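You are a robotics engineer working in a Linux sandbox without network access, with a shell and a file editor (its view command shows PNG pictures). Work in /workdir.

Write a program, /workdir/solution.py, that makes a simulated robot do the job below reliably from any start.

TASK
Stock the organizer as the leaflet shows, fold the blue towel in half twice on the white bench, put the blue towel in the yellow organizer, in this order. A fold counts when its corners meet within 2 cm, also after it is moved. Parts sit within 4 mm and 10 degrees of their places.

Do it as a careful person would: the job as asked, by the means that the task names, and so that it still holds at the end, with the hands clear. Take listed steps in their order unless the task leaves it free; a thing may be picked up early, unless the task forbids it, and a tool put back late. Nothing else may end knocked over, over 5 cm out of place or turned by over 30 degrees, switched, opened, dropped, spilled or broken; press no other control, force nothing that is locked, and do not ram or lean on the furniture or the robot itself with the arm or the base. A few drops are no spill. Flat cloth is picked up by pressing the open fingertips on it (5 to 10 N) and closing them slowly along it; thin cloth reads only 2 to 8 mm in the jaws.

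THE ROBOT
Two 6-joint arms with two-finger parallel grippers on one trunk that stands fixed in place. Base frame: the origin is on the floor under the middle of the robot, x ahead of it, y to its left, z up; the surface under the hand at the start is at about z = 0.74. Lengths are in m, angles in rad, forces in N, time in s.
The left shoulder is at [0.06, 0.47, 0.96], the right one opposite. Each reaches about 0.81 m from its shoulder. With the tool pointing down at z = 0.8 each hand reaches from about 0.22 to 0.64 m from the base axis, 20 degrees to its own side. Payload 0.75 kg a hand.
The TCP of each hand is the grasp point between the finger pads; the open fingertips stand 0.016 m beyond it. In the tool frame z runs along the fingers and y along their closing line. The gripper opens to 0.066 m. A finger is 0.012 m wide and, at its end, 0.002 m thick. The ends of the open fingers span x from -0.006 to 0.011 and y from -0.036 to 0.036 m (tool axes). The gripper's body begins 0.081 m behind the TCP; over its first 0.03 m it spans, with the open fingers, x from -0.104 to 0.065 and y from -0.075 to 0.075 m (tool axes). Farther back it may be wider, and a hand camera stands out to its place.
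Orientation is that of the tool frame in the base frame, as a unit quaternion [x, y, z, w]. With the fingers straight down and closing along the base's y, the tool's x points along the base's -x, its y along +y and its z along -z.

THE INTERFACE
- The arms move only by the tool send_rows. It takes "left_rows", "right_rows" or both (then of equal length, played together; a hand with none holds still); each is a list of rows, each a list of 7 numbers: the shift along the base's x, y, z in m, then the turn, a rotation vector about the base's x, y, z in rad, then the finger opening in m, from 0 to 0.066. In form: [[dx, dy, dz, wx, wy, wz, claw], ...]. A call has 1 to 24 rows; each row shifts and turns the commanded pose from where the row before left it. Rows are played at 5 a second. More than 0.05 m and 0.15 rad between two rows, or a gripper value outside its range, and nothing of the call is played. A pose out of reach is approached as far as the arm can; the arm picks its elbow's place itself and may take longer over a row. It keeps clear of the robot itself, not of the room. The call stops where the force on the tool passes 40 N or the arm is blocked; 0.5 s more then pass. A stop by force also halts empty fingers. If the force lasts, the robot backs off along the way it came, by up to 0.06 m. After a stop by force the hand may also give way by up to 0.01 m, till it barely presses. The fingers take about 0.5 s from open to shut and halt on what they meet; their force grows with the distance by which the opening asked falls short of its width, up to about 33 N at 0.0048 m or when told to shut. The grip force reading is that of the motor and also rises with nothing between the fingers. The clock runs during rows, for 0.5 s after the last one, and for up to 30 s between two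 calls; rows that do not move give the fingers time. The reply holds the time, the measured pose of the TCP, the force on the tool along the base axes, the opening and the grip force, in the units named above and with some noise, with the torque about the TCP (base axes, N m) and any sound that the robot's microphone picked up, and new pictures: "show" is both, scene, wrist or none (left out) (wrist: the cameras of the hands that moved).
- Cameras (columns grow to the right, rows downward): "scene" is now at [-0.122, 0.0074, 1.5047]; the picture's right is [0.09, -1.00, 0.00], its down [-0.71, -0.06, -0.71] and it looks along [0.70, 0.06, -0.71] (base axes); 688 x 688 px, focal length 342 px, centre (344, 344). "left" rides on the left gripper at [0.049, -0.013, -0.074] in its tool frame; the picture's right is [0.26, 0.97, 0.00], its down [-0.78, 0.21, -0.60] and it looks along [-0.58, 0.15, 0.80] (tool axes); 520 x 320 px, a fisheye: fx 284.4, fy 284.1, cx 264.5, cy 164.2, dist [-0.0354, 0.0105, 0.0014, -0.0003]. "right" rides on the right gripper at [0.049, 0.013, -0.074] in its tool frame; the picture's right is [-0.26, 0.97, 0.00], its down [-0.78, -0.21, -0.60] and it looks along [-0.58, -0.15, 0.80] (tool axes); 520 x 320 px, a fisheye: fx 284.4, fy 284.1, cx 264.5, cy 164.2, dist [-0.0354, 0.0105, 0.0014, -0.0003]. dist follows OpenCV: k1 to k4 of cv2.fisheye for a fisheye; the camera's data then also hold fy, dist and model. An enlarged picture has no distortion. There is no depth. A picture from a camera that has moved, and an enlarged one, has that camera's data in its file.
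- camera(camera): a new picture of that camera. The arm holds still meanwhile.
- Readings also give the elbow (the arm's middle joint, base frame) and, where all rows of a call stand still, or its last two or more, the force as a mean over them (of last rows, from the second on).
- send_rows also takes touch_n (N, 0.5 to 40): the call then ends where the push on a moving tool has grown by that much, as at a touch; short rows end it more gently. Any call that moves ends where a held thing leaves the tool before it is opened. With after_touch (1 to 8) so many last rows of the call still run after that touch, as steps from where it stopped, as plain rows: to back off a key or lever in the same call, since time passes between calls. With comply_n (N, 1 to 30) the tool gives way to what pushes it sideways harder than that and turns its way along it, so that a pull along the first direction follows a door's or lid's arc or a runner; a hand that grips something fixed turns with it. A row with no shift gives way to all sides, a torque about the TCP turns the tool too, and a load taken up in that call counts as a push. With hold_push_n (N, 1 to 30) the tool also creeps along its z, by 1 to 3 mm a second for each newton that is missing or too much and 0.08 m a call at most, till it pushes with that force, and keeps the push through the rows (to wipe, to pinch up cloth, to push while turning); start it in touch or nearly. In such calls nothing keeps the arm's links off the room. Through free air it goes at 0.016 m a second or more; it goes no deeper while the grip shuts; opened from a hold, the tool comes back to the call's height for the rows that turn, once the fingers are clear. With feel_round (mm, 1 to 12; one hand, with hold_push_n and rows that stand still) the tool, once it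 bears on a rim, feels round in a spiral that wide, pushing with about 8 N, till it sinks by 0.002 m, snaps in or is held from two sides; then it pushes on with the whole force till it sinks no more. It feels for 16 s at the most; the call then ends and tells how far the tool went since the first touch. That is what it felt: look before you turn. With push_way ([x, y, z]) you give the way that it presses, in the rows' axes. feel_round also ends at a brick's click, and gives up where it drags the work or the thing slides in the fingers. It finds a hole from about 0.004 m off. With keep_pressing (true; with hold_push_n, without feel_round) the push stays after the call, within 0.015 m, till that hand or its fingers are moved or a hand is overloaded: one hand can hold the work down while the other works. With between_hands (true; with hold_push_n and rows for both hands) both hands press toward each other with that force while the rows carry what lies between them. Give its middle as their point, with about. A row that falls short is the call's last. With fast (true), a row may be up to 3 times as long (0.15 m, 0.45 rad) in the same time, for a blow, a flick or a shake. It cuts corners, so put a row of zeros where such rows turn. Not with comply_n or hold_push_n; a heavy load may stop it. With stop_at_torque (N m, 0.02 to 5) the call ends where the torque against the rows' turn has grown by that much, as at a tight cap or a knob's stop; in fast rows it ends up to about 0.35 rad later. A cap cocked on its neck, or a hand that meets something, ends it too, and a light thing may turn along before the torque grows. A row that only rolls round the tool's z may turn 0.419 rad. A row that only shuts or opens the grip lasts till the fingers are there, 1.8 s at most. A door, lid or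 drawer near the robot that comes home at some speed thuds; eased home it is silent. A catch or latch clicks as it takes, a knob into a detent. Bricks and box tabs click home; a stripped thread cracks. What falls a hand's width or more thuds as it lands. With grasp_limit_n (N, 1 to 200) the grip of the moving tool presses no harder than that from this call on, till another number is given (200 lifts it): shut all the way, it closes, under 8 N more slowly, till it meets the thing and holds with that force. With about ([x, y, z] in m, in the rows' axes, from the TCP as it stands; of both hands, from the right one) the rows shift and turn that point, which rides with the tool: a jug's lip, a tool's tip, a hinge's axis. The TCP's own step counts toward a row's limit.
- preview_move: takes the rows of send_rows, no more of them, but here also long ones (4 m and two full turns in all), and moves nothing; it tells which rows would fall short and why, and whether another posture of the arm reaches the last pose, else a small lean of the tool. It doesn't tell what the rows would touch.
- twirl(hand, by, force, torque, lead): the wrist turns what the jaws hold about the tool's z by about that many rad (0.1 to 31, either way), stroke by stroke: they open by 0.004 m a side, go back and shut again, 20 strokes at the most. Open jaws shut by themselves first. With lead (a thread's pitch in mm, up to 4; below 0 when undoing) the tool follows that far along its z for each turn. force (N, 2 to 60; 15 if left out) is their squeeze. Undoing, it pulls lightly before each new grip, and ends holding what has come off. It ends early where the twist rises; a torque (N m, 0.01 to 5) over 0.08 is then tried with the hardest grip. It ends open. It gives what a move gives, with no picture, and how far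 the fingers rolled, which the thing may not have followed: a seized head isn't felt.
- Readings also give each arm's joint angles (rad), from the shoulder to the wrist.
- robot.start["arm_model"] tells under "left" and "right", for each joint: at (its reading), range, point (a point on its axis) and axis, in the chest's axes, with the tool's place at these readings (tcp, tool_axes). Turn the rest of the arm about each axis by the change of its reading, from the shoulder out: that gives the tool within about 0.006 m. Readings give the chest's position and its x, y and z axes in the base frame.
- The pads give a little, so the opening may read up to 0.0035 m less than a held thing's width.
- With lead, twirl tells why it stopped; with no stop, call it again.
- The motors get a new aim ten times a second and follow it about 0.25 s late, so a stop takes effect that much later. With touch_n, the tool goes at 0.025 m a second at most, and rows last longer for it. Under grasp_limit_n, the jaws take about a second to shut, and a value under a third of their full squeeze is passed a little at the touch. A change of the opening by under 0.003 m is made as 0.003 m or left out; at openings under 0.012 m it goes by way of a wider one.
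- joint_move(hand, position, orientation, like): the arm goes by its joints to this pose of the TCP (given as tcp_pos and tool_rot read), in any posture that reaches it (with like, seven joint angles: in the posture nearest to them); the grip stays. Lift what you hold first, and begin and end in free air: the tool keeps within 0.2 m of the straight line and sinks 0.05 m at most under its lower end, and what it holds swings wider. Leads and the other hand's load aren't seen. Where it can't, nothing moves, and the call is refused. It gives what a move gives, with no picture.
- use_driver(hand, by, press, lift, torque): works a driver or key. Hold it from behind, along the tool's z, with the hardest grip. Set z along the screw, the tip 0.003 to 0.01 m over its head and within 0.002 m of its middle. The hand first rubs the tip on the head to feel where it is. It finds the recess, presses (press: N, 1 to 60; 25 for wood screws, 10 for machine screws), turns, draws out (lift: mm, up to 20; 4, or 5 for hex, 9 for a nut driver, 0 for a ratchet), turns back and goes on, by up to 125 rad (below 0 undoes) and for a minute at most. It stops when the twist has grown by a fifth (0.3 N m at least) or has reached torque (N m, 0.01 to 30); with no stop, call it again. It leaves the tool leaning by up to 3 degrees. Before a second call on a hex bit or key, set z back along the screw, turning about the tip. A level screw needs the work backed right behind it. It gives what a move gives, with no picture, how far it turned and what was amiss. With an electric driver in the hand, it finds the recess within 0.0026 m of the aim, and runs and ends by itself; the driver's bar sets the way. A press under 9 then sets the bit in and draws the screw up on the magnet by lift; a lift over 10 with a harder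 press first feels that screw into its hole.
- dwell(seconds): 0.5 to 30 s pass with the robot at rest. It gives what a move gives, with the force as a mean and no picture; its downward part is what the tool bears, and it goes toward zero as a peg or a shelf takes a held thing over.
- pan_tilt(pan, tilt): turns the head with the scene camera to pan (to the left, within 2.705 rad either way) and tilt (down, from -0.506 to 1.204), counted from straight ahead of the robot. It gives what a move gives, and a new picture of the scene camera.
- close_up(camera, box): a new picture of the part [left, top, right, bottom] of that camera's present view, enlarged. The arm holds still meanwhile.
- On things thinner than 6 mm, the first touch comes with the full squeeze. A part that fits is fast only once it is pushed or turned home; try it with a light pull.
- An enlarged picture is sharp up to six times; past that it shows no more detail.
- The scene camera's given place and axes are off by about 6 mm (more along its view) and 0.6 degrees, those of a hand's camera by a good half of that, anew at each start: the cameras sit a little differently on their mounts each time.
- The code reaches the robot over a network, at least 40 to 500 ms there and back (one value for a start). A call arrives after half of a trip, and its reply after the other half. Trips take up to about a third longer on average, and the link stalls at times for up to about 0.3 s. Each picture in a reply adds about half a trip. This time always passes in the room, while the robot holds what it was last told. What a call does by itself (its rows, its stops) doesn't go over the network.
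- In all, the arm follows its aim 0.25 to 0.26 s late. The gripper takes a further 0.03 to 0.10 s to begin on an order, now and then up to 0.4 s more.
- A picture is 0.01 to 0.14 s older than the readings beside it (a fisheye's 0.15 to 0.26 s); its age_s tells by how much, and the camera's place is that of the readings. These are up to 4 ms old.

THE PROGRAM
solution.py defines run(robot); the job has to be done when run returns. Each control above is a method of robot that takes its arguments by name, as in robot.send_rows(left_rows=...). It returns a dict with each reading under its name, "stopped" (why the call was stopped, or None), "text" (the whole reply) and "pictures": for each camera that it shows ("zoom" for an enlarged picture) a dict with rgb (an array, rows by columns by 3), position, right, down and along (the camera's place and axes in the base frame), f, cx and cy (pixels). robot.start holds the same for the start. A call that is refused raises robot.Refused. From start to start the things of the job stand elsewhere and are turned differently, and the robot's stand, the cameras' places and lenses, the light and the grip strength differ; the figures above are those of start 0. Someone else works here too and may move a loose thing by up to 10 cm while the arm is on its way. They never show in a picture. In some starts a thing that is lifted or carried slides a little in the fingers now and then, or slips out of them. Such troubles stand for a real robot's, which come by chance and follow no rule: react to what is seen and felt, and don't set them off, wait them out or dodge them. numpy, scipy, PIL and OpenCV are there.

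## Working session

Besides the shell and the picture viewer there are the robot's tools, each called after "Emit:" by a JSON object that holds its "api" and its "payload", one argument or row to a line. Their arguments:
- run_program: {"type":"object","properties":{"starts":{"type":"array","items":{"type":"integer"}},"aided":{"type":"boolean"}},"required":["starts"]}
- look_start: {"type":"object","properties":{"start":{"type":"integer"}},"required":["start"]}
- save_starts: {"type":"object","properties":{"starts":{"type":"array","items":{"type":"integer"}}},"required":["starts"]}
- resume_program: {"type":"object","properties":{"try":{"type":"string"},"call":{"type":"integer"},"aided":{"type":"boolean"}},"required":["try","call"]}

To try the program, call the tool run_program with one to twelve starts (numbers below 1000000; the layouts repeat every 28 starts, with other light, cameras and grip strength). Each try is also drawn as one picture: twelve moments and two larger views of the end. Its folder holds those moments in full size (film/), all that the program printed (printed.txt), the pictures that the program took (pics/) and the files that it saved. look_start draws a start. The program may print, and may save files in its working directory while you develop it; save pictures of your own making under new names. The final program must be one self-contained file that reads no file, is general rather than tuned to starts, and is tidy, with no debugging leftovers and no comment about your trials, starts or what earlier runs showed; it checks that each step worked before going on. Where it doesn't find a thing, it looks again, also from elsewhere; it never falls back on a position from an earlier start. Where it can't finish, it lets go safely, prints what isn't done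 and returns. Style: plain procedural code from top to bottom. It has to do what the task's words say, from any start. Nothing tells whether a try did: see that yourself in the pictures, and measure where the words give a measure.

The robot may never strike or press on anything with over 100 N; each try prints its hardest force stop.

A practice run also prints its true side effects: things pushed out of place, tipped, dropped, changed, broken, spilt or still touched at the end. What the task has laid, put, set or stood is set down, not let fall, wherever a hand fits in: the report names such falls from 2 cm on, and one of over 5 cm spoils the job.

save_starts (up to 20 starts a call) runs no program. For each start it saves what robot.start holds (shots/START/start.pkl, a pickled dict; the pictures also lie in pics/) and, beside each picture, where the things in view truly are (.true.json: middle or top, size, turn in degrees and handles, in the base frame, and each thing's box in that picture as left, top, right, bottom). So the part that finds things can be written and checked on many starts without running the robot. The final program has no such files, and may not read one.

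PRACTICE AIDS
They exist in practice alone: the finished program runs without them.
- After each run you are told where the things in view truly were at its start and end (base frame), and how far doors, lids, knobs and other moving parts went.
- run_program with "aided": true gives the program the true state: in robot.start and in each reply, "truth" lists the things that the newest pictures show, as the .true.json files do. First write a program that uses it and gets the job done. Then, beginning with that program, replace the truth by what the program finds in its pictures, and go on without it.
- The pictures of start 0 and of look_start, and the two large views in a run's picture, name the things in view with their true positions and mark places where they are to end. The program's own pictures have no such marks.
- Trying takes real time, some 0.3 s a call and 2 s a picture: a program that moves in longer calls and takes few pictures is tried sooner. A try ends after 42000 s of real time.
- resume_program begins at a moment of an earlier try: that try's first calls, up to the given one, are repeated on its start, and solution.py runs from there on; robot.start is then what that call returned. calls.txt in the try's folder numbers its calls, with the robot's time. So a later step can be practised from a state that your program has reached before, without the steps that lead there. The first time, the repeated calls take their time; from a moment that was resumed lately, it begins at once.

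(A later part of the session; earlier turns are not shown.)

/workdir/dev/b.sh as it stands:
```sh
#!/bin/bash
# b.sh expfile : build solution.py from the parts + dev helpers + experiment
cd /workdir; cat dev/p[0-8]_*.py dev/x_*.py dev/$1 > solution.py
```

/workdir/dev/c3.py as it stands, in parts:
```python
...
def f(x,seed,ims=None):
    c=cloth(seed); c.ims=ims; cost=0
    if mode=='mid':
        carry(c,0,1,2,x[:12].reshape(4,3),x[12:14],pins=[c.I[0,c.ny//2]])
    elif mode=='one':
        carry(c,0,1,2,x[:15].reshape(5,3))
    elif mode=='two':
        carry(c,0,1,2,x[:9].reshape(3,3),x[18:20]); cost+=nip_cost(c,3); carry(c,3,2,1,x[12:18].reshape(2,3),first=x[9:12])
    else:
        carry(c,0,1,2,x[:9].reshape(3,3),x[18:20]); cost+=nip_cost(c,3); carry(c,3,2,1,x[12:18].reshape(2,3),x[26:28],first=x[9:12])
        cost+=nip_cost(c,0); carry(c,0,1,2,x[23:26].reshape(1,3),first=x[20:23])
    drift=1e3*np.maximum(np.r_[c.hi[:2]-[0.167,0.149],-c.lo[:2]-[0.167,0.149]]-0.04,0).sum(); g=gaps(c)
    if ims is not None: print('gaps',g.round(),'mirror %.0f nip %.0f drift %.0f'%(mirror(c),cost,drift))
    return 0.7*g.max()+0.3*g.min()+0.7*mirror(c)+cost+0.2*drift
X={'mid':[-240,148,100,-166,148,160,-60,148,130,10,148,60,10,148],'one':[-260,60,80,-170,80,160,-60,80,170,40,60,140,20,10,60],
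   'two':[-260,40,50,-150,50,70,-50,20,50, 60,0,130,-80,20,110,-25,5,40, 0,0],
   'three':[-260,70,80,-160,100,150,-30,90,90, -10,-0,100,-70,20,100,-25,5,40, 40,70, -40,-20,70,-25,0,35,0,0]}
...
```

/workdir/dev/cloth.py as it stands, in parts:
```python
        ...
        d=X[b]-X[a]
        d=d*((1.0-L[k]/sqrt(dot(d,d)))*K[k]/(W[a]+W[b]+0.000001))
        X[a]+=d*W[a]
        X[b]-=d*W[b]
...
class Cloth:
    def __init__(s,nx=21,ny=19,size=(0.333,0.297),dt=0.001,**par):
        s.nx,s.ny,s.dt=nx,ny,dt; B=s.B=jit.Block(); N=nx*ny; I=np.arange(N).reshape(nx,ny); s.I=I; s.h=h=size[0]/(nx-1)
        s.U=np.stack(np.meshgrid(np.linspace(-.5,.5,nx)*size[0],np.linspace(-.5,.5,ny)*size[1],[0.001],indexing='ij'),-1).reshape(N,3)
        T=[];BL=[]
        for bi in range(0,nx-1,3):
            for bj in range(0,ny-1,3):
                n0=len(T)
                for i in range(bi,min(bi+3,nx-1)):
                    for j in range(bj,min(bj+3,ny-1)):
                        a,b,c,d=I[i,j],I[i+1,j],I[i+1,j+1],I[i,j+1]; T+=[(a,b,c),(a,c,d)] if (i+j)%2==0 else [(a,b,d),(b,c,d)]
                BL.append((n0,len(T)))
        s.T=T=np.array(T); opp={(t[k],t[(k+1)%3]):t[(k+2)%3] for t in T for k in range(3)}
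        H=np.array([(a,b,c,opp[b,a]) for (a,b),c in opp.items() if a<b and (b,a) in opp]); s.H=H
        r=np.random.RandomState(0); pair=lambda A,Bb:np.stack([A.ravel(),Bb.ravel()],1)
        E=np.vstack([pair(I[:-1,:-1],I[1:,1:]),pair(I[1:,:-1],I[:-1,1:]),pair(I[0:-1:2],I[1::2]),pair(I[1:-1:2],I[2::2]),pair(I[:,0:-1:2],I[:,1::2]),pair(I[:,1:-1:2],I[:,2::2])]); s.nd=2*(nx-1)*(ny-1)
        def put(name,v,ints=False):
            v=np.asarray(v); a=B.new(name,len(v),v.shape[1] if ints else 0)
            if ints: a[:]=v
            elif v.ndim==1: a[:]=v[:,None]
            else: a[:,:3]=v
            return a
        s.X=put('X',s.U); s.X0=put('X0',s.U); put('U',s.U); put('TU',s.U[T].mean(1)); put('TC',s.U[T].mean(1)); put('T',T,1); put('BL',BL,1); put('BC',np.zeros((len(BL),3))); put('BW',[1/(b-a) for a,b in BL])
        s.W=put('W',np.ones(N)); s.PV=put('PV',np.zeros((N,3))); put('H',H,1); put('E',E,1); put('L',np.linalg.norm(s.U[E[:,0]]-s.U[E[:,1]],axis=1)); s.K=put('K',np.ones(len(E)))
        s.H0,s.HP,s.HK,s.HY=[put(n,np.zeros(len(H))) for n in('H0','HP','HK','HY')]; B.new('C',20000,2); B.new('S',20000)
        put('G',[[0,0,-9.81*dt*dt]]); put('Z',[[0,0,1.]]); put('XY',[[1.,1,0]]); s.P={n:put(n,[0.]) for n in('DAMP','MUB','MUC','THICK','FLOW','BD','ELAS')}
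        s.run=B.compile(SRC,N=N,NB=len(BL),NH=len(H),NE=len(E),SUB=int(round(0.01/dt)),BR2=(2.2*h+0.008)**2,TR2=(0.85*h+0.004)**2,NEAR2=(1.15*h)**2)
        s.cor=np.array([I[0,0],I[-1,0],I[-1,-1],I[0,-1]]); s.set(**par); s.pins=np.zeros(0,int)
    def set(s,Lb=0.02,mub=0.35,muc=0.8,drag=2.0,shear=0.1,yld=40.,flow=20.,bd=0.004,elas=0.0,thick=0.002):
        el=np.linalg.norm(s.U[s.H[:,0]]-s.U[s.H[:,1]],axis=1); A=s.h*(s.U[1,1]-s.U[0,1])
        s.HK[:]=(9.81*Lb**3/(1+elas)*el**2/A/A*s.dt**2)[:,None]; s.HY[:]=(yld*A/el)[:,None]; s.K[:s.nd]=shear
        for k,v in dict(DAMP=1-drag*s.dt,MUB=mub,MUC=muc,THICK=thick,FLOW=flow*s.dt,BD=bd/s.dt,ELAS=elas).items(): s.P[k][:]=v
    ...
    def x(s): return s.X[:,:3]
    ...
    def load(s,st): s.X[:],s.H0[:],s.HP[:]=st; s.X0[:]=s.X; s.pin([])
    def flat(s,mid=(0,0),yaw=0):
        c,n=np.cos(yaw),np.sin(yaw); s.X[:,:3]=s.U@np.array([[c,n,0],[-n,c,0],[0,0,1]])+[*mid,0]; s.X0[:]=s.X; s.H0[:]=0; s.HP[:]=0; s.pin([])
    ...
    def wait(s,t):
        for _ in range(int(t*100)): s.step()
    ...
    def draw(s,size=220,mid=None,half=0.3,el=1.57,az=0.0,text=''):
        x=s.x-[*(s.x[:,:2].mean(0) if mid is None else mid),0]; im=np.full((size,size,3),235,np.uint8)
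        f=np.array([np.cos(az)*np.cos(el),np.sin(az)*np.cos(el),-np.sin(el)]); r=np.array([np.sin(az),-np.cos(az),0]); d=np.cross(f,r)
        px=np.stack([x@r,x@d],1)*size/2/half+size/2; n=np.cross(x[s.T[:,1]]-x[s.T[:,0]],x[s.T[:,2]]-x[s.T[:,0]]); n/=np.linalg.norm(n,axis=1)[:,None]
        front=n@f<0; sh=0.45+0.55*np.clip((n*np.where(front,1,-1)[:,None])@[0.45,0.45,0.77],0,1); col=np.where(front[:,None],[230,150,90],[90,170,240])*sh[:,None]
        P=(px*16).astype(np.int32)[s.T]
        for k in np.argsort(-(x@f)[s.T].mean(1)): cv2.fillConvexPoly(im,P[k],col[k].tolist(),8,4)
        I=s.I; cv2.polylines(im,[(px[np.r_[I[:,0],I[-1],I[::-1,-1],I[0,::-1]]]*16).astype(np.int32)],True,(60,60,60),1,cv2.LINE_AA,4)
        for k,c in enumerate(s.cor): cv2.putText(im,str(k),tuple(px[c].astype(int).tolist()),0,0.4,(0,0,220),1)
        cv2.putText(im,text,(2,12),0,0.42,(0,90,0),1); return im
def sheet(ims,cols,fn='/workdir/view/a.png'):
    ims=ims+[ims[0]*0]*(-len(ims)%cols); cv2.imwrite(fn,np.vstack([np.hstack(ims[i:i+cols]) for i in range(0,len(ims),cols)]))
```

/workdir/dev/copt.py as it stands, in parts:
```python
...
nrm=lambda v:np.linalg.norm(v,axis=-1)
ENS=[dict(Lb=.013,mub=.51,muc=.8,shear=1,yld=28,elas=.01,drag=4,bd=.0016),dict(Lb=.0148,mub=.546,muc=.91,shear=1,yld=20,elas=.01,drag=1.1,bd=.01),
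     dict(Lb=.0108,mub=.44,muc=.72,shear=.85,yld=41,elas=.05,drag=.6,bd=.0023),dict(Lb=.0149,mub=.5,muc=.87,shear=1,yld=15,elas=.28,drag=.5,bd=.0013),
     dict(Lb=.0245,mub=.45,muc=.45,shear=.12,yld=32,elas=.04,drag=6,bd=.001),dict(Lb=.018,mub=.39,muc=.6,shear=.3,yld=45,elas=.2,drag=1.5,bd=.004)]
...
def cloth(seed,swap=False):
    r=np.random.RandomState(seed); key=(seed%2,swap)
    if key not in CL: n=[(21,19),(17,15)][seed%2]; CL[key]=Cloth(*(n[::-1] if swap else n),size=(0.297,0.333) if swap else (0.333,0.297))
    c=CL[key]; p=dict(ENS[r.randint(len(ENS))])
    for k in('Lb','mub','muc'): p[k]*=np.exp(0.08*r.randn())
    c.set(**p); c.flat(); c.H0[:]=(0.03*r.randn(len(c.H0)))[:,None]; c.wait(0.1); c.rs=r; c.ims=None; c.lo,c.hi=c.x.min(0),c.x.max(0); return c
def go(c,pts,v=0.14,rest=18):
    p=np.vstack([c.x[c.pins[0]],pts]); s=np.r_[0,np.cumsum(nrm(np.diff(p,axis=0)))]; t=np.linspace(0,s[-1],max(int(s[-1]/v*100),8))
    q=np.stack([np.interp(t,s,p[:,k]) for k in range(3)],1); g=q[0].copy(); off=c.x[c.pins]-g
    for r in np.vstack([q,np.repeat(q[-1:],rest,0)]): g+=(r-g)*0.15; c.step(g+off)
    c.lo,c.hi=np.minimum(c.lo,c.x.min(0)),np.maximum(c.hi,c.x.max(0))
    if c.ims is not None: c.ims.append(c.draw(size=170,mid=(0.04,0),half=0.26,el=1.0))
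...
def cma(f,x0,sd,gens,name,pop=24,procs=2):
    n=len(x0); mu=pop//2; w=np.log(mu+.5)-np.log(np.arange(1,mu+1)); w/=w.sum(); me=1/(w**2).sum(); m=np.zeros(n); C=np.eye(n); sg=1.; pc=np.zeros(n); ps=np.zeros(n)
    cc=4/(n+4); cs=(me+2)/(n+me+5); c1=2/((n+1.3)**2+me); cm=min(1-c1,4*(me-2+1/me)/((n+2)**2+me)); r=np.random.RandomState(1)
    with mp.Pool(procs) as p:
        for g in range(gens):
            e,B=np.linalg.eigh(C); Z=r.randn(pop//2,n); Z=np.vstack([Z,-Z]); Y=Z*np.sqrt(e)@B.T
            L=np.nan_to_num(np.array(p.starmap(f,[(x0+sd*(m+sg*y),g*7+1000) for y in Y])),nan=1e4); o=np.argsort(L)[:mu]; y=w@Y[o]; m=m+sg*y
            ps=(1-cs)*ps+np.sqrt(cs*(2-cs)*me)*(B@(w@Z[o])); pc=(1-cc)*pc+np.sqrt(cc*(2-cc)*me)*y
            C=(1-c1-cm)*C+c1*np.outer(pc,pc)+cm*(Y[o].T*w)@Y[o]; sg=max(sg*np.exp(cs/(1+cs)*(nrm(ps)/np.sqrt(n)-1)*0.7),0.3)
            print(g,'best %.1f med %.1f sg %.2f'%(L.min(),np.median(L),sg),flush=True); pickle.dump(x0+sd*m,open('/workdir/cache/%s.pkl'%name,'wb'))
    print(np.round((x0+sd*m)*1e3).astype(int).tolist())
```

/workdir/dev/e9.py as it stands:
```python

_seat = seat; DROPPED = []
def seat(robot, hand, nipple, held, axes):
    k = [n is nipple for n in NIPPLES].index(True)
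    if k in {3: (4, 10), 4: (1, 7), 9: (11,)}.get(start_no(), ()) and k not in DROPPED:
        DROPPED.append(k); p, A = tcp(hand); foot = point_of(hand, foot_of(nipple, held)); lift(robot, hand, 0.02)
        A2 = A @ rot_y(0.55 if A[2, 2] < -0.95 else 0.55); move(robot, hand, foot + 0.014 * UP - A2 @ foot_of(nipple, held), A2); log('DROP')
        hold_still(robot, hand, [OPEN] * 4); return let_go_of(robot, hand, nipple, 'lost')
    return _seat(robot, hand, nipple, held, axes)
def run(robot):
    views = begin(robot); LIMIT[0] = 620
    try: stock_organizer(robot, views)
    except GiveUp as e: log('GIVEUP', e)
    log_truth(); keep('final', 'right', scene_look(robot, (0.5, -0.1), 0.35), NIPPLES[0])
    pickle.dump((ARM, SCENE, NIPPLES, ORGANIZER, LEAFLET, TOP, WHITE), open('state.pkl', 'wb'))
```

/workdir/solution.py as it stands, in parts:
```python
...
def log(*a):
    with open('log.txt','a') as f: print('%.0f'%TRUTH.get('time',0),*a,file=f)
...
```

View /workdir/view/a.png

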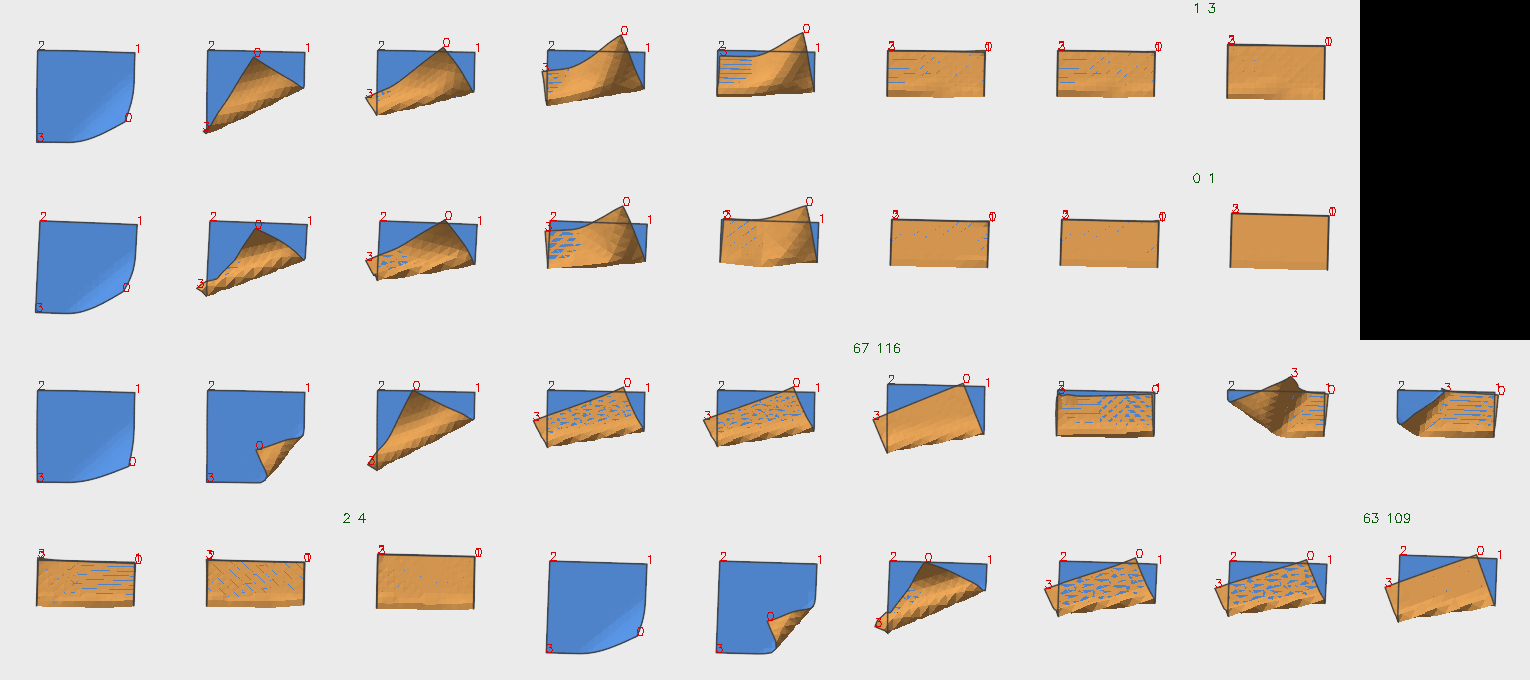

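```bash
cd /workdir/dev; pkill -f c3.py; python3 - <<'E'
s=open('cloth.py').read()
s=s.replace("""        d=d*((1.0-L[k]/sqrt(dot(d,d)))*K[k]/(W[a]+W[b]+0.000001))
""","""        h=1.0-L[k]/sqrt(dot(d,d))
        d=d*((max(h,0.0)*K[k]+min(h,0.0)*KC[k])/(W[a]+W[b]+0.000001))
""")
s=s.replace("s.K=put('K',np.ones(len(E)))","s.K=put('K',np.ones(len(E))); s.KC=put('KC',np.ones(len(E)))")
s=s.replace("elas=0.0,thick=0.002):","elas=0.0,thick=0.002,comp=0.05,dcomp=0.005):").replace("s.K[:s.nd]=shear","s.K[:s.nd]=shear; s.KC[:]=comp; s.KC[:s.nd]=min(dcomp,shear)")
s=s.replace("nx=21,ny=19","nx=22,ny=20")
# drawing: break z-fighting by lifting the flipped side
s=s.replace("for k in np.argsort(-(x@f)[s.T].mean(1)):","for k in np.argsort(s.x[s.T,2].mean(1)):")
open('cloth.py','w').write(s)
E
grep -n "foldpinch" -B14 -A14 ../runs/013_start6/solution.py | cut -c1-220 | sed -n 1,40p; grep -n "def fold_corner" -A22 ../runs/014_start6/solution.py | cut -c1-220;  grep -n "^def arc" -A10 ../runs/014_start6/solution.py | cut -c1-220
```

```text
737-    cv2.imwrite('top%02d.png'%SHOT[0],im); pickle.dump((cam,TRUTH['blue towel']),open('top%02d.pkl'%SHOT[0],'wb')); SHOT[0]+=1
738-    log('TOP',SHOT[0]-1,tag,TRUTH['blue towel']['lies_open'],corners().ravel())
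739-def truth_box():
740-    o=TRUTH['yellow organizer']; a=np.radians(o['yaw']+90)
741-    return {'middle':np.array(o['centre'][:2]),'yaw':a}
742-
743-def flap_corner(outline):
744-    C=corners()
745-    for k in np.argsort(-C[:,2]):
746-        depth=cv2.pointPolygonTest(outline.astype(np.float32),tuple(map(float,C[k,:2])),True)
747-        near=min(norm(C[k,:2]-c['point']) for c in outline_corners(outline))
748-        if C[k,2]>0.7415 and near>0.025: return k
749-def fold_by_edge(robot,a,b,op,inset,height):
750-    way=unit(b-a); yaw=easy_yaw((a+b)/2,bearing(way)+np.pi/2); g=a+inset*way
751:    ok=pinch(robot,g,yaw,op); log(' foldpinch',ok,ARM['left']['width']); hand_view(robot,'left')
752-    if not ok: let_go(robot); return False
753-    e=b-inset*way; L=norm(e-g); path=[]
754-    for t in np.linspace(0,1,int(L/0.02)+4)[1:]:
755-        path.append(tips_at(at(g+way*L*(1-np.cos(np.pi*t))/2,CLOTH+0.012+height*np.sin(np.pi*t)),yaw))
756-    path=[p for p in path if p is not None]; n=len(path)
757-    follow(robot,{'left':path[:n//2]},show='scene'); follow(robot,{'left':path[n//2:]},show='wrist'); let_go(robot); return True
758-def run(robot):
759-    cached_calibrate(robot); s=start_no(); survey_room(truth_box()); log('room',ROOM); history=[]
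760-    for it in range(10):
761-        cam,outline=look_at_towel(robot); A=area_of(outline); t0=time.time()
762-        (c,size,ang)=cv2.minAreaRect(outline.astype(np.float32)); log('area',A,size)
763-        if TRUTH['blue towel']['lies_open']>0.95 and A>0.96*size[0]*size[1]: break
764-        d=plan_drag(outline,history); log('plan',time.time()-t0,None if d is None else (d['travel'],d['turn']))
765-        snap(cam,'drag',[] if d is None else [(d['grasp'],d['end'])])
762:def arc(robot, end, yaw0, yaw1, height, low=0.012, show=None):
763-    g = tips()[:2]; L = norm(end - g); path = []
764-    for t in np.linspace(0, 1, int(L / 0.02) + 4)[1:]:
765-        path.append(tips_at(at(g + (end - g) * (1 - np.cos(np.pi * t)) / 2, CLOTH + low + height * np.sin(np.pi * t)), yaw0 + t * (yaw1 - yaw0)))
766-    path = [p for p in path if p is not None]; n = len(path)
767-    if show:
768-        follow(robot, {'left': path[:n // 2]}, show=show); follow(robot, {'left': path[n // 2:]}, show=show)
769-    else: follow(robot, {'left': path})
770-    log('  arc end', tips(), 'want', end, ARM['left']['width'])
771-def seen_corners(cam):
772-    """truth corners, shifted into my frame by the camera's own error"""
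```

```bash
cd /workdir/dev; grep -n "fold_by_edge(" ../runs/013_start6/solution.py | tail -1 | cut -c1-200; cat > c2.py <<'E'
# calibrate local cloth on real runs (corner tracks + final silhouettes)
from copt import *
from scipy.spatial import cKDTree
G={}; exec(open('p1_core.py').read()+open('p4_towel.py').read(),G)
def outline(fn): cam,_=pickle.load(open('../runs/'+fn,'rb')); return cam['pos'],G['towel_outline'](cam)[::3]-[0.003,0.003]
P6=[[361,688],[394,405],[721,447],[680,737]]; P8=[[631,593],[343,542],[400,220],[684,264]]
def arc(a,b,h,n=7):
    t=np.linspace(0,1,n)[1:]; a,b=np.array(a),np.array(b); return [np.c_[a+np.outer((1-np.cos(np.pi*t))/2,b-a),757+h*np.sin(np.pi*t)]]
# name: start corners, real index of local corner 0 (long side 0-1), [(pin, [(segment, real corners xy or None)], silhouette)]
R={'16':(P6,1,[(1,[([(394,407,758),(375,527,891)],[348,727,375,527,635,402,669,696]),([(374,550,893),(369,575,872),(353,671,773)],[348,749,353,671,657,560,669,691]),([(349,756,752)],[369,800,349,756,618,560,662,679])],None)]),
   '17':(P6,1,[(1,[([(394,407,758),(382,490,822),(371,537,838)],[349,713,371,537,657,411,670,706]),([(363,600,852),(356,645,822),(352,665,775)],[348,737,352,665,666,584,670,697]),([(347,742,752)],[349,790,347,742,643,590,663,691])],None)]),
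   '14':(P6,1,[(1,[(arc((405,410),(392,655),70)[0],[348,694,392,655,643,490,673,719])],'014_start6/top01.pkl')]),
   '13':(P6,1,[('mid',[(arc((556,435),(523,695),120)[0],[363,675,508,572,622,590,682,719])],None)]),
   '23':(P8,1,[(2,[([(403,226,755),(455,285,816)],None),([(476,389,888)],[631,593,343,542,476,389,680,271]),([(443,517,833)],[631,593,343,542,443,517,668,385]),([(411,595,755)],[632,594,341,543,411,595,634,420])],'023_start6/top00.pkl'),
               (3,[([(625,410,836)],None),([(616,516,836)],None),([(621,566,780)],None),([(621,596,748)],[630,601,342,542,441,588,621,596])],'023_start6/top01.pkl'),
               (2,[([(438,530,812)],[627,606,340,554,438,530,611,600]),([(346,516,776)],[624,604,334,554,346,516,588,599]),([(330,545,750)],[624,601,332,560,330,545,588,598])],'023_start6/top02.pkl')])}
SIL={a[2]:outline(a[2]) for r in R.values() for a in r[2] if a[2]}
def sil(c,eye):
    e=eye-[0,0,0.74]; p=(e+(c.x-e)*((e[2]-0.002)/(e[2]-c.x[:,2]))[:,None])[:,:2]; m=np.zeros((400,400),np.uint8); o=p.mean(0)-0.4
    for t in (((p-o)/0.002)*16).astype(np.int32)[c.T]: cv2.fillConvexPoly(m,t,1,8,4)
    return max(cv2.findContours(m,0,1)[0],key=len)[::3,0]*0.002+o
def sim(c,name,ims=None):
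    P,k0,acts=R[name]; P=np.array(P)/1e3; real=c.cor[(np.arange(4)-k0)%4]; Q=np.roll(P,-k0,0)
    c.flat(P.mean(0),np.arctan2(*((Q[1]-Q[0])+(Q[2]-Q[3]))[::-1])); c.H0[:]=(0.03*np.random.RandomState(0).randn(len(c.H0)))[:,None]; c.wait(0.05); c.ims=None; c.lo=c.hi=c.x[0]; E=[]
    for n,(pin,segs,fn) in enumerate(acts):
        c.pin([c.I[c.nx//2,0]] if pin=='mid' else [real[pin]]); w=[1,0.6,0.4][n]*(0.5 if name in('13','14') else 1)
        for seg,want in segs:
            go(c,np.array(seg)/1e3-[0,0,0.74],0.125,30)
            if want: E.append(w*np.sqrt((np.minimum(nrm(c.x[real,:2]*1e3-np.reshape(want,(4,2))),90)**2).sum()/3))
        c.pin([]); c.wait(0.3)
        if fn: a,b=sil(c,SIL[fn][0]),SIL[fn][1]; E.append(w*2e3*(cKDTree(a).query(b)[0].mean()+cKDTree(b).query(a)[0].mean()))
        if ims is not None: ims.append(c.draw(size=200,mid=(0.52,0.52),half=0.27,el=1.2,text=name))
    return E
names=['Lb','mub','muc','shear','yld','elas','drag','bd','comp','dcomp']
x0=np.log([0.015,0.5,0.8,0.3,30,0.1,2,0.003,0.05,0.01]); lo=np.log([.005,.1,.15,.005,3,.01,.3,.0005,.002,.0002]); hi=np.log([.04,1.2,1.5,1,400,10,15,.01,1,1])
C={}
def loss(x,ims=None):
    out=[]
    for n in((22,20),(18,16)):
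        c=C.setdefault(n,None) or Cloth(*n); C[n]=c; c.set(**dict(zip(names,np.exp(x)))); e=[sim(c,r,ims) for r in R]; out.append(np.mean(sum(e,[])))
        if ims is not None: print([np.round(v).astype(int).tolist() for v in e])
    return np.nan_to_num(out,nan=999)
if __name__=='__main__':
  if sys.argv[1]=='show':
    A=pickle.load(open('../cache/c2.pkl','rb')); ims=[]
    for a in A[:8]: print(np.round(a[2],1),dict(zip(names,np.exp(a[1]).round(4).tolist())))
    loss(A[int(sys.argv[2])][1],ims); sheet(ims,7)
  else:
    rs=np.random.RandomState(0); m,sg=x0.copy(),np.array([.4,.3,.3,1.2,1,1.5,.8,.6,1.5,1.5]); A=[]
    with mp.Pool(2) as p:
        for g in range(int(sys.argv[1])):
            X=np.clip(m+sg*rs.randn(24,len(m)),lo,hi); L=np.array(p.map(loss,X)); A+=list(zip(L.mean(1),X,L)); A.sort(key=lambda a:a[0]); E=np.array([a[1] for a in A[:10]])
            m=E.mean(0); sg=0.6*sg+0.4*np.maximum(1.4*E.std(0),0.08); print(g,np.round([a[0] for a in A[:6]],1),flush=True); pickle.dump(A,open('../cache/c2.pkl','wb'))
E
time timeout 570 python3 c2.py 8; python3 c2.py show 0
```

```text
780:            if fold_by_edge(robot,a,b,op,inset,height): break
0 [21.5 23.7 24.3 25.3 26.8 27.9]
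1 [21.5 23.1 23.5 23.7 24.2 24.3]
2 [21.5 23.1 23.5 23.6 23.7 24.1]
3 [21.5 23.1 23.5 23.6 23.7 23.9]
4 [21.5 23.1 23.4 23.5 23.6 23.6]
Still running in the background as job /tmp/bash_jobs.1000/62d3f7d9620a (pid 8855).
real	9m30.028s
user	0m1.246s
sys	0m0.304s
```

```bash
cd /workdir/dev; pgrep -af "c2.py|c3.py"; cat /tmp/bash_jobs.1000/62d3f7d9620a/stdout | tail -14 | cut -c1-260
```

```text
1 [21.5 23.1 23.5 23.7 24.2 24.3]
2 [21.5 23.1 23.5 23.6 23.7 24.1]
3 [21.5 23.1 23.5 23.6 23.7 23.9]
4 [21.5 23.1 23.4 23.5 23.6 23.6]
[22.3 20.7] {'Lb': 0.0216, 'mub': 0.5499, 'muc': 1.0128, 'shear': 0.1714, 'yld': 11.6668, 'elas': 0.0541, 'drag': 1.973, 'bd': 0.0038, 'comp': 1.0, 'dcomp': 0.0094}
[24.7 21.5] {'Lb': 0.0087, 'mub': 0.3779, 'muc': 0.9002, 'shear': 0.0488, 'yld': 7.5511, 'elas': 0.0355, 'drag': 1.5924, 'bd': 0.01, 'comp': 0.0319, 'dcomp': 0.0833}
[23.4 23.4] {'Lb': 0.0073, 'mub': 0.3294, 'muc': 0.934, 'shear': 0.8303, 'yld': 400.0, 'elas': 0.0621, 'drag': 0.5473, 'bd': 0.01, 'comp': 0.0797, 'dcomp': 0.0208}
[25.9 21.1] {'Lb': 0.0201, 'mub': 0.4194, 'muc': 0.6746, 'shear': 0.0312, 'yld': 17.4866, 'elas': 0.0374, 'drag': 1.3287, 'bd': 0.0033, 'comp': 0.2989, 'dcomp': 0.0328}
[24.6 22.6] {'Lb': 0.0057, 'mub': 0.4093, 'muc': 1.2562, 'shear': 0.3686, 'yld': 19.6386, 'elas': 0.0317, 'drag': 2.9445, 'bd': 0.0033, 'comp': 1.0, 'dcomp': 0.0745}
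[25.9 21.3] {'Lb': 0.0076, 'mub': 0.3627, 'muc': 1.2668, 'shear': 0.4212, 'yld': 400.0, 'elas': 0.0608, 'drag': 0.947, 'bd': 0.0025, 'comp': 0.0205, 'dcomp': 0.0445}
[24.8 22.4] {'Lb': 0.0091, 'mub': 0.5029, 'muc': 1.071, 'shear': 0.5889, 'yld': 10.2589, 'elas': 0.0423, 'drag': 2.3624, 'bd': 0.01, 'comp': 0.5093, 'dcomp': 0.2081}
[24.2 23.2] {'Lb': 0.0174, 'mub': 0.3595, 'muc': 0.8749, 'shear': 1.0, 'yld': 14.9787, 'elas': 0.0799, 'drag': 1.412, 'bd': 0.0091, 'comp': 0.1371, 'dcomp': 0.0184}
[[20, 18, 17], [54, 38, 33], [18, 35], [25], [6, 5, 16, 50, 10, 23, 8, 10, 9, 31]]
[[18, 22, 17], [51, 25, 28], [21, 35], [26], [6, 7, 13, 39, 9, 22, 7, 9, 9, 29]]
```

```bash
cd /workdir/dev; python3 - <<'E'
import pickle,numpy as np
A=pickle.load(open('../cache/c2.pkl','rb')); names=['Lb','mub','muc','shear','yld','elas','drag','bd','comp','dcomp']
E=[dict(zip(names,np.exp(a[1]).round(4).tolist())) for a in A[:8]]
s=open('copt.py').read(); a=s.index('ENS=['); b=s.index('CL={}')
s=s[:a]+'ENS='+repr(E)+'\n'+s[b:]
s=s.replace("[(21,19),(17,15)]","[(22,20),(18,16)]").replace("p=dict(ENS[r.randint(len(ENS))])","p=dict(ENS[seed//2%len(ENS)])")
s=s.replace("g*7+1000)","g*5+1000)")
open('copt.py','w').write(s)
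s=open('c3.py').read()
s=s.replace("pins=[c.I[0,c.ny//2]]","pins=c.I[0,c.ny//2-1:c.ny//2+1]")
s=s.replace("'one':[-260,60,80,-170,80,160,-60,80,170,40,60,140,20,10,60]","'one':[-323,28,101,-77,154,94,-67,96,125,-29,73,146,-11,36,126]")
s=s.replace("'two':[-260,40,50,-150,50,70,-50,20,50, 60,0,130,-80,20,110,-25,5,40, 0,0]","'two':[-300,30,80,-180,120,80,-50,120,80, 20,40,90,-80,80,150,-40,40,80, 0,10]")
open('c3.py','w').write(s)
E
(nohup nice sh -c 'python3 c3.py three 60 1 > ../cache/three.log; python3 c3.py mid 40 1 > ../cache/mid.log' >/dev/null 2>&1 &) ; (nohup nice sh -c 'python3 c3.py one 60 1 > ../cache/one.log; python3 c3.py two 60 1 > ../cache/two.log' >/dev/null 2>&1 &); cd ..; dev/b.sh e9.py
```

```text
(no output)
```

Emit:
{"api": "run_program", "payload": {
  "starts": [3,4,6,8,9],
  "aided": true
}}

```text
start 3: the program ran to its end; ended at 384 s after 225 calls; force stops 0; side effects: none; picture: runs/024_start3/film.png
truly, at the start (base frame, m): yellow organizer middle [0.454, 0.026, 0.755], turned -97.0 degrees; brass pipe nipple middle [0.612, -0.342, 0.759], turned -51.0 degrees; brass pipe nipple middle [0.526, -0.206, 0.765], turned -89.0 degrees; brass pipe nipple middle [0.437, -0.463, 0.772], turned 41.0 degrees; brass pipe nipple middle [0.469, -0.266, 0.778], turned -14.0 degrees; brass pipe nipple middle [0.562, -0.349, 0.784], turned -77.0 degrees; brass pipe nipple middle [0.322, -0.283, 0.791], turned -83.0 degrees; black pipe nipple middle [0.282, -0.424, 0.759], turned -104.0 degrees; black pipe nipple middle [0.622, -0.466, 0.765], turned -30.0 degrees; black pipe nipple middle [0.497, -0.489, 0.772], turned 43.0 degrees; black pipe nipple middle [0.578, -0.289, 0.778], turned 92.0 degrees; black pipe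 nipple middle [0.479, -0.374, 0.784], turned -3.0 degrees; black pipe nipple middle [0.708, -0.415, 0.791], turned 74.0 degrees; blue towel middle [0.442, 0.368, 0.759], its own corners [[0.412, 0.346, 0.741], [0.407, 0.279, 0.771], [0.415, 0.29, 0.766], [0.477, 0.482, 0.741]], 27% lying open; white bench top [0.595, 0.115, 0.74], turned -90.0 degrees; yellow organizer top [0.508, 0.019, 0.744], turned -97.0 degrees
truly, at the end (base frame, m): yellow organizer middle [0.454, 0.026, 0.755], turned -97.0 degrees; brass pipe nipple middle [0.332, 0.14, 0.763], turned -6.0 degrees; brass pipe nipple middle [0.329, 0.1, 0.769], turned -59.0 degrees; brass pipe nipple middle [0.325, 0.061, 0.776], turned 113.0 degrees; brass pipe nipple middle [0.319, 0.022, 0.782], turned 36.0 degrees; brass pipe nipple middle [0.559, -0.346, 0.751], turned -74.0 degrees; brass pipe nipple middle [0.309, -0.058, 0.795], turned -53.0 degrees; black pipe nipple middle [0.282, -0.424, 0.759], turned -104.0 degrees; black pipe nipple middle [0.446, 0.002, 0.769], turned 15.0 degrees; black pipe nipple middle [0.497, -0.489, 0.772], turned 43.0 degrees; black pipe nipple middle [0.542, -0.188, 0.778], turned 108.0 degrees; black pipe nipple middle [0.384, -0.381, 0.784], turned -2.0 degrees; black pipe nipple middle [0.61, -0.476, 0.791], turned 74.0 degrees; blue towel middle [0.442, 0.368, 0.759], its own corners [[0.412, 0.346, 0.741], [0.407, 0.279, 0.771], [0.415, 0.29, 0.766], [0.477, 0.482, 0.741]], 27% lying open; white bench top [0.595, 0.115, 0.74], turned -90.0 degrees; yellow organizer top [0.508, 0.019, 0.744], turned -97.0 degrees

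start 4: the program ran to its end; ended at 467 s after 233 calls; force stops 0; side effects: none; picture: runs/024_start4/film.png
truly, at the start (base frame, m): yellow organizer middle [0.461, -0.116, 0.755], turned -77.0 degrees; brass pipe nipple middle [0.355, -0.426, 0.759], turned -150.0 degrees; brass pipe nipple middle [0.473, -0.485, 0.765], turned -69.0 degrees; brass pipe nipple middle [0.483, -0.543, 0.772], turned 27.0 degrees; brass pipe nipple middle [0.467, -0.326, 0.778], turned -135.0 degrees; brass pipe nipple middle [0.417, -0.4, 0.784], turned -84.0 degrees; brass pipe nipple middle [0.46, -0.404, 0.791], turned -114.0 degrees; black pipe nipple middle [0.606, -0.369, 0.759], turned -52.0 degrees; black pipe nipple middle [0.307, -0.377, 0.765], turned 61.0 degrees; black pipe nipple middle [0.297, -0.431, 0.772], turned -125.0 degrees; black pipe nipple middle [0.533, -0.572, 0.778], turned -158.0 degrees; black pipe nipple middle [0.301, -0.547, 0.784], turned -127.0 degrees; black pipe nipple middle [0.285, -0.485, 0.791], turned -60.0 degrees; blue towel middle [0.546, 0.248, 0.757], its own corners [[0.511, 0.255, 0.741], [0.455, 0.204, 0.759], [0.48, 0.204, 0.758], [0.665, 0.303, 0.741]], 30% lying open; white bench top [0.595, 0.015, 0.74], turned -90.0 degrees; yellow organizer top [0.515, -0.103, 0.744], turned -77.0 degrees
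truly, at the end (base frame, m): yellow organizer middle [0.461, -0.116, 0.755], turned -77.0 degrees; brass pipe nipple middle [0.31, -0.051, 0.763], turned -90.0 degrees; brass pipe nipple middle [0.318, -0.089, 0.769], turned -49.0 degrees; brass pipe nipple middle [0.464, -0.571, 0.751], turned -24.0 degrees; brass pipe nipple middle [0.338, -0.166, 0.782], turned -105.0 degrees; brass pipe nipple middle [0.345, -0.206, 0.788], turned 8.0 degrees; brass pipe nipple middle [0.355, -0.243, 0.795], turned -35.0 degrees; black pipe nipple middle [0.525, -0.348, 0.759], turned -84.0 degrees; black pipe nipple middle [0.307, -0.377, 0.765], turned 61.0 degrees; black pipe nipple middle [0.297, -0.431, 0.772], turned -125.0 degrees; black pipe nipple middle [0.533, -0.572, 0.778], turned -158.0 degrees; black pipe nipple middle [0.301, -0.547, 0.784], turned -127.0 degrees; black pipe nipple middle [0.285, -0.485, 0.791], turned -60.0 degrees; blue towel middle [0.546, 0.248, 0.757], its own corners [[0.511, 0.255, 0.741], [0.455, 0.204, 0.759], [0.48, 0.204, 0.758], [0.665, 0.303, 0.741]], 30% lying open; white bench top [0.595, 0.015, 0.74], turned -90.0 degrees; yellow organizer top [0.515, -0.103, 0.744], turned -77.0 degrees

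start 6: the program ran to its end; ended at 627 s after 407 calls; force stops 0; side effects: none; picture: runs/024_start6/film.png
truly, at the start (base frame, m): yellow organizer middle [0.545, 0.011, 0.755], turned 4.0 degrees; brass pipe nipple middle [0.48, -0.306, 0.759], turned -107.0 degrees; brass pipe nipple middle [0.571, -0.476, 0.765], turned 33.0 degrees; brass pipe nipple middle [0.42, -0.244, 0.772], turned 158.0 degrees; brass pipe nipple middle [0.664, -0.391, 0.778], turned -115.0 degrees; brass pipe nipple middle [0.544, -0.302, 0.784], turned -59.0 degrees; brass pipe nipple middle [0.573, -0.247, 0.791], turned -77.0 degrees; black pipe nipple middle [0.694, -0.209, 0.759], turned 169.0 degrees; black pipe nipple middle [0.39, -0.454, 0.765], turned 31.0 degrees; black pipe nipple middle [0.612, -0.393, 0.772], turned -93.0 degrees; black pipe nipple middle [0.657, -0.459, 0.778], turned -100.0 degrees; black pipe nipple middle [0.497, -0.37, 0.784], turned 50.0 degrees; black pipe nipple middle [0.487, -0.462, 0.791], turned -159.0 degrees; blue towel middle [0.6, 0.361, 0.758], its own corners [[0.577, 0.347, 0.741], [0.552, 0.28, 0.76], [0.653, 0.236, 0.741], [0.686, 0.464, 0.741]], 31% lying open; white bench top [0.695, 0.115, 0.74], turned -90.0 degrees; yellow organizer top [0.541, 0.066, 0.744], turned 4.0 degrees
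truly, at the end (base frame, m): yellow organizer middle [0.545, 0.012, 0.755], turned 4.0 degrees; brass pipe nipple middle [0.454, -0.129, 0.763], turned -78.0 degrees; brass pipe nipple middle [0.496, -0.126, 0.769], turned 48.0 degrees; brass pipe nipple middle [0.535, -0.124, 0.776], turned 142.0 degrees; brass pipe nipple middle [0.574, -0.12, 0.782], turned -99.0 degrees; brass pipe nipple middle [0.615, -0.117, 0.788], turned -57.0 degrees; brass pipe nipple middle [0.572, -0.249, 0.791], turned -79.0 degrees; black pipe nipple middle [0.694, -0.209, 0.759], turned 169.0 degrees; black pipe nipple middle [0.39, -0.454, 0.765], turned 31.0 degrees; black pipe nipple middle [0.612, -0.393, 0.772], turned -93.0 degrees; black pipe nipple middle [0.657, -0.459, 0.778], turned -100.0 degrees; black pipe nipple middle [0.497, -0.37, 0.784], turned 50.0 degrees; black pipe nipple middle [0.487, -0.462, 0.791], turned -159.0 degrees; blue towel middle [0.6, 0.361, 0.758], its own corners [[0.577, 0.347, 0.741], [0.552, 0.28, 0.76], [0.653, 0.236, 0.741], [0.686, 0.464, 0.741]], 31% lying open; white bench top [0.695, 0.115, 0.74], turned -90.0 degrees; yellow organizer top [0.541, 0.066, 0.744], turned 4.0 degrees

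start 8: the program ran to its end; ended at 621 s after 399 calls; force stops 0; side effects: nip black is still touched; picture: runs/024_start8/film.png
truly, at the start (base frame, m): yellow organizer middle [0.463, 0.069, 0.755], turned -90.0 degrees; brass pipe nipple middle [0.351, -0.344, 0.759], turned -5.0 degrees; brass pipe nipple middle [0.392, -0.268, 0.765], turned 15.0 degrees; brass pipe nipple middle [0.575, -0.324, 0.772], turned -14.0 degrees; brass pipe nipple middle [0.585, -0.185, 0.778], turned -59.0 degrees; brass pipe nipple middle [0.66, -0.266, 0.784], turned -92.0 degrees; brass pipe nipple middle [0.402, -0.135, 0.791], turned -70.0 degrees; black pipe nipple middle [0.542, -0.383, 0.759], turned -26.0 degrees; black pipe nipple middle [0.44, -0.207, 0.765], turned 59.0 degrees; black pipe nipple middle [0.319, -0.215, 0.772], turned -148.0 degrees; black pipe nipple middle [0.31, -0.29, 0.778], turned -125.0 degrees; black pipe nipple middle [0.387, -0.215, 0.784], turned 111.0 degrees; black pipe nipple middle [0.578, -0.233, 0.791], turned -139.0 degrees; blue towel middle [0.55, 0.379, 0.755], its own corners [[0.518, 0.353, 0.741], [0.513, 0.286, 0.771], [0.61, 0.261, 0.741], [0.599, 0.508, 0.741]], 34% lying open; white bench top [0.595, 0.215, 0.74], turned -90.0 degrees; yellow organizer top [0.518, 0.069, 0.744], turned -90.0 degrees
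truly, at the end (base frame, m): yellow organizer middle [0.463, 0.069, 0.755], turned -90.0 degrees; brass pipe nipple middle [0.329, 0.17, 0.763], turned -140.0 degrees; brass pipe nipple middle [0.33, 0.128, 0.769], turned -60.0 degrees; brass pipe nipple middle [0.328, 0.087, 0.776], turned 45.0 degrees; brass pipe nipple middle [0.33, 0.047, 0.782], turned -45.0 degrees; brass pipe nipple middle [0.329, 0.007, 0.788], turned -31.0 degrees; brass pipe nipple middle [0.33, -0.032, 0.795], turned -40.0 degrees; black pipe nipple middle [0.383, 0.17, 0.763], turned 49.0 degrees; black pipe nipple middle [0.384, 0.128, 0.769], turned 89.0 degrees; black pipe nipple middle [0.383, 0.087, 0.776], turned 107.0 degrees; black pipe nipple middle [0.383, 0.047, 0.782], turned -79.0 degrees; black pipe nipple middle [0.382, 0.008, 0.788], turned 141.0 degrees; black pipe nipple middle [0.383, -0.03, 0.816], turned -94.0 degrees; blue towel middle [0.55, 0.379, 0.755], its own corners [[0.518, 0.353, 0.741], [0.513, 0.286, 0.771], [0.61, 0.261, 0.741], [0.599, 0.508, 0.741]], 34% lying open; white bench top [0.595, 0.215, 0.74], turned -90.0 degrees; yellow organizer top [0.518, 0.069, 0.744], turned -90.0 degrees

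start 9: the program ran to its end; ended at 639 s after 377 calls; force stops 0; side effects: none; picture: runs/024_start9/film.png
truly, at the start (base frame, m): yellow organizer middle [0.57, 0.001, 0.755], turned -18.0 degrees; brass pipe nipple middle [0.788, -0.383, 0.759], turned -65.0 degrees; brass pipe nipple middle [0.569, -0.362, 0.765], turned 12.0 degrees; brass pipe nipple middle [0.57, -0.409, 0.772], turned -169.0 degrees; brass pipe nipple middle [0.44, -0.252, 0.778], turned 138.0 degrees; brass pipe nipple middle [0.658, -0.392, 0.784], turned -126.0 degrees; brass pipe nipple middle [0.497, -0.302, 0.791], turned -124.0 degrees; black pipe nipple middle [0.505, -0.496, 0.759], turned -163.0 degrees; black pipe nipple middle [0.493, -0.236, 0.765], turned 21.0 degrees; black pipe nipple middle [0.426, -0.348, 0.772], turned -81.0 degrees; black pipe nipple middle [0.725, -0.25, 0.778], turned 43.0 degrees; black pipe nipple middle [0.658, -0.45, 0.784], turned 101.0 degrees; black pipe nipple middle [0.617, -0.306, 0.791], turned -48.0 degrees; blue towel middle [0.629, 0.343, 0.758], its own corners [[0.595, 0.339, 0.741], [0.569, 0.258, 0.757], [0.699, 0.232, 0.741], [0.683, 0.446, 0.741]], 30% lying open; white bench top [0.695, 0.115, 0.74], turned -90.0 degrees; yellow organizer top [0.588, 0.053, 0.744], turned -18.0 degrees
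truly, at the end (base frame, m): yellow organizer middle [0.57, 0.001, 0.755], turned -18.0 degrees; brass pipe nipple middle [0.434, -0.093, 0.763], turned 39.0 degrees; brass pipe nipple middle [0.47, -0.107, 0.769], turned -33.0 degrees; brass pipe nipple middle [0.51, -0.119, 0.776], turned -169.0 degrees; brass pipe nipple middle [0.548, -0.133, 0.782], turned 122.0 degrees; brass pipe nipple middle [0.584, -0.145, 0.788], turned -66.0 degrees; brass pipe nipple middle [0.624, -0.155, 0.795], turned -109.0 degrees; black pipe nipple middle [0.45, -0.045, 0.763], turned -104.0 degrees; black pipe nipple middle [0.487, -0.055, 0.769], turned -25.0 degrees; black pipe nipple middle [0.525, -0.069, 0.776], turned -82.0 degrees; black pipe nipple middle [0.563, -0.082, 0.782], turned 28.0 degrees; black pipe nipple middle [0.604, -0.094, 0.788], turned 130.0 degrees; black pipe nipple middle [0.676, -0.272, 0.753], turned -60.0 degrees; blue towel middle [0.629, 0.343, 0.758], its own corners [[0.595, 0.339, 0.741], [0.569, 0.258, 0.757], [0.699, 0.232, 0.741], [0.683, 0.446, 0.741]], 30% lying open; white bench top [0.695, 0.115, 0.74], turned -90.0 degrees; yellow organizer top [0.588, 0.053, 0.744], turned -18.0 degrees
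```

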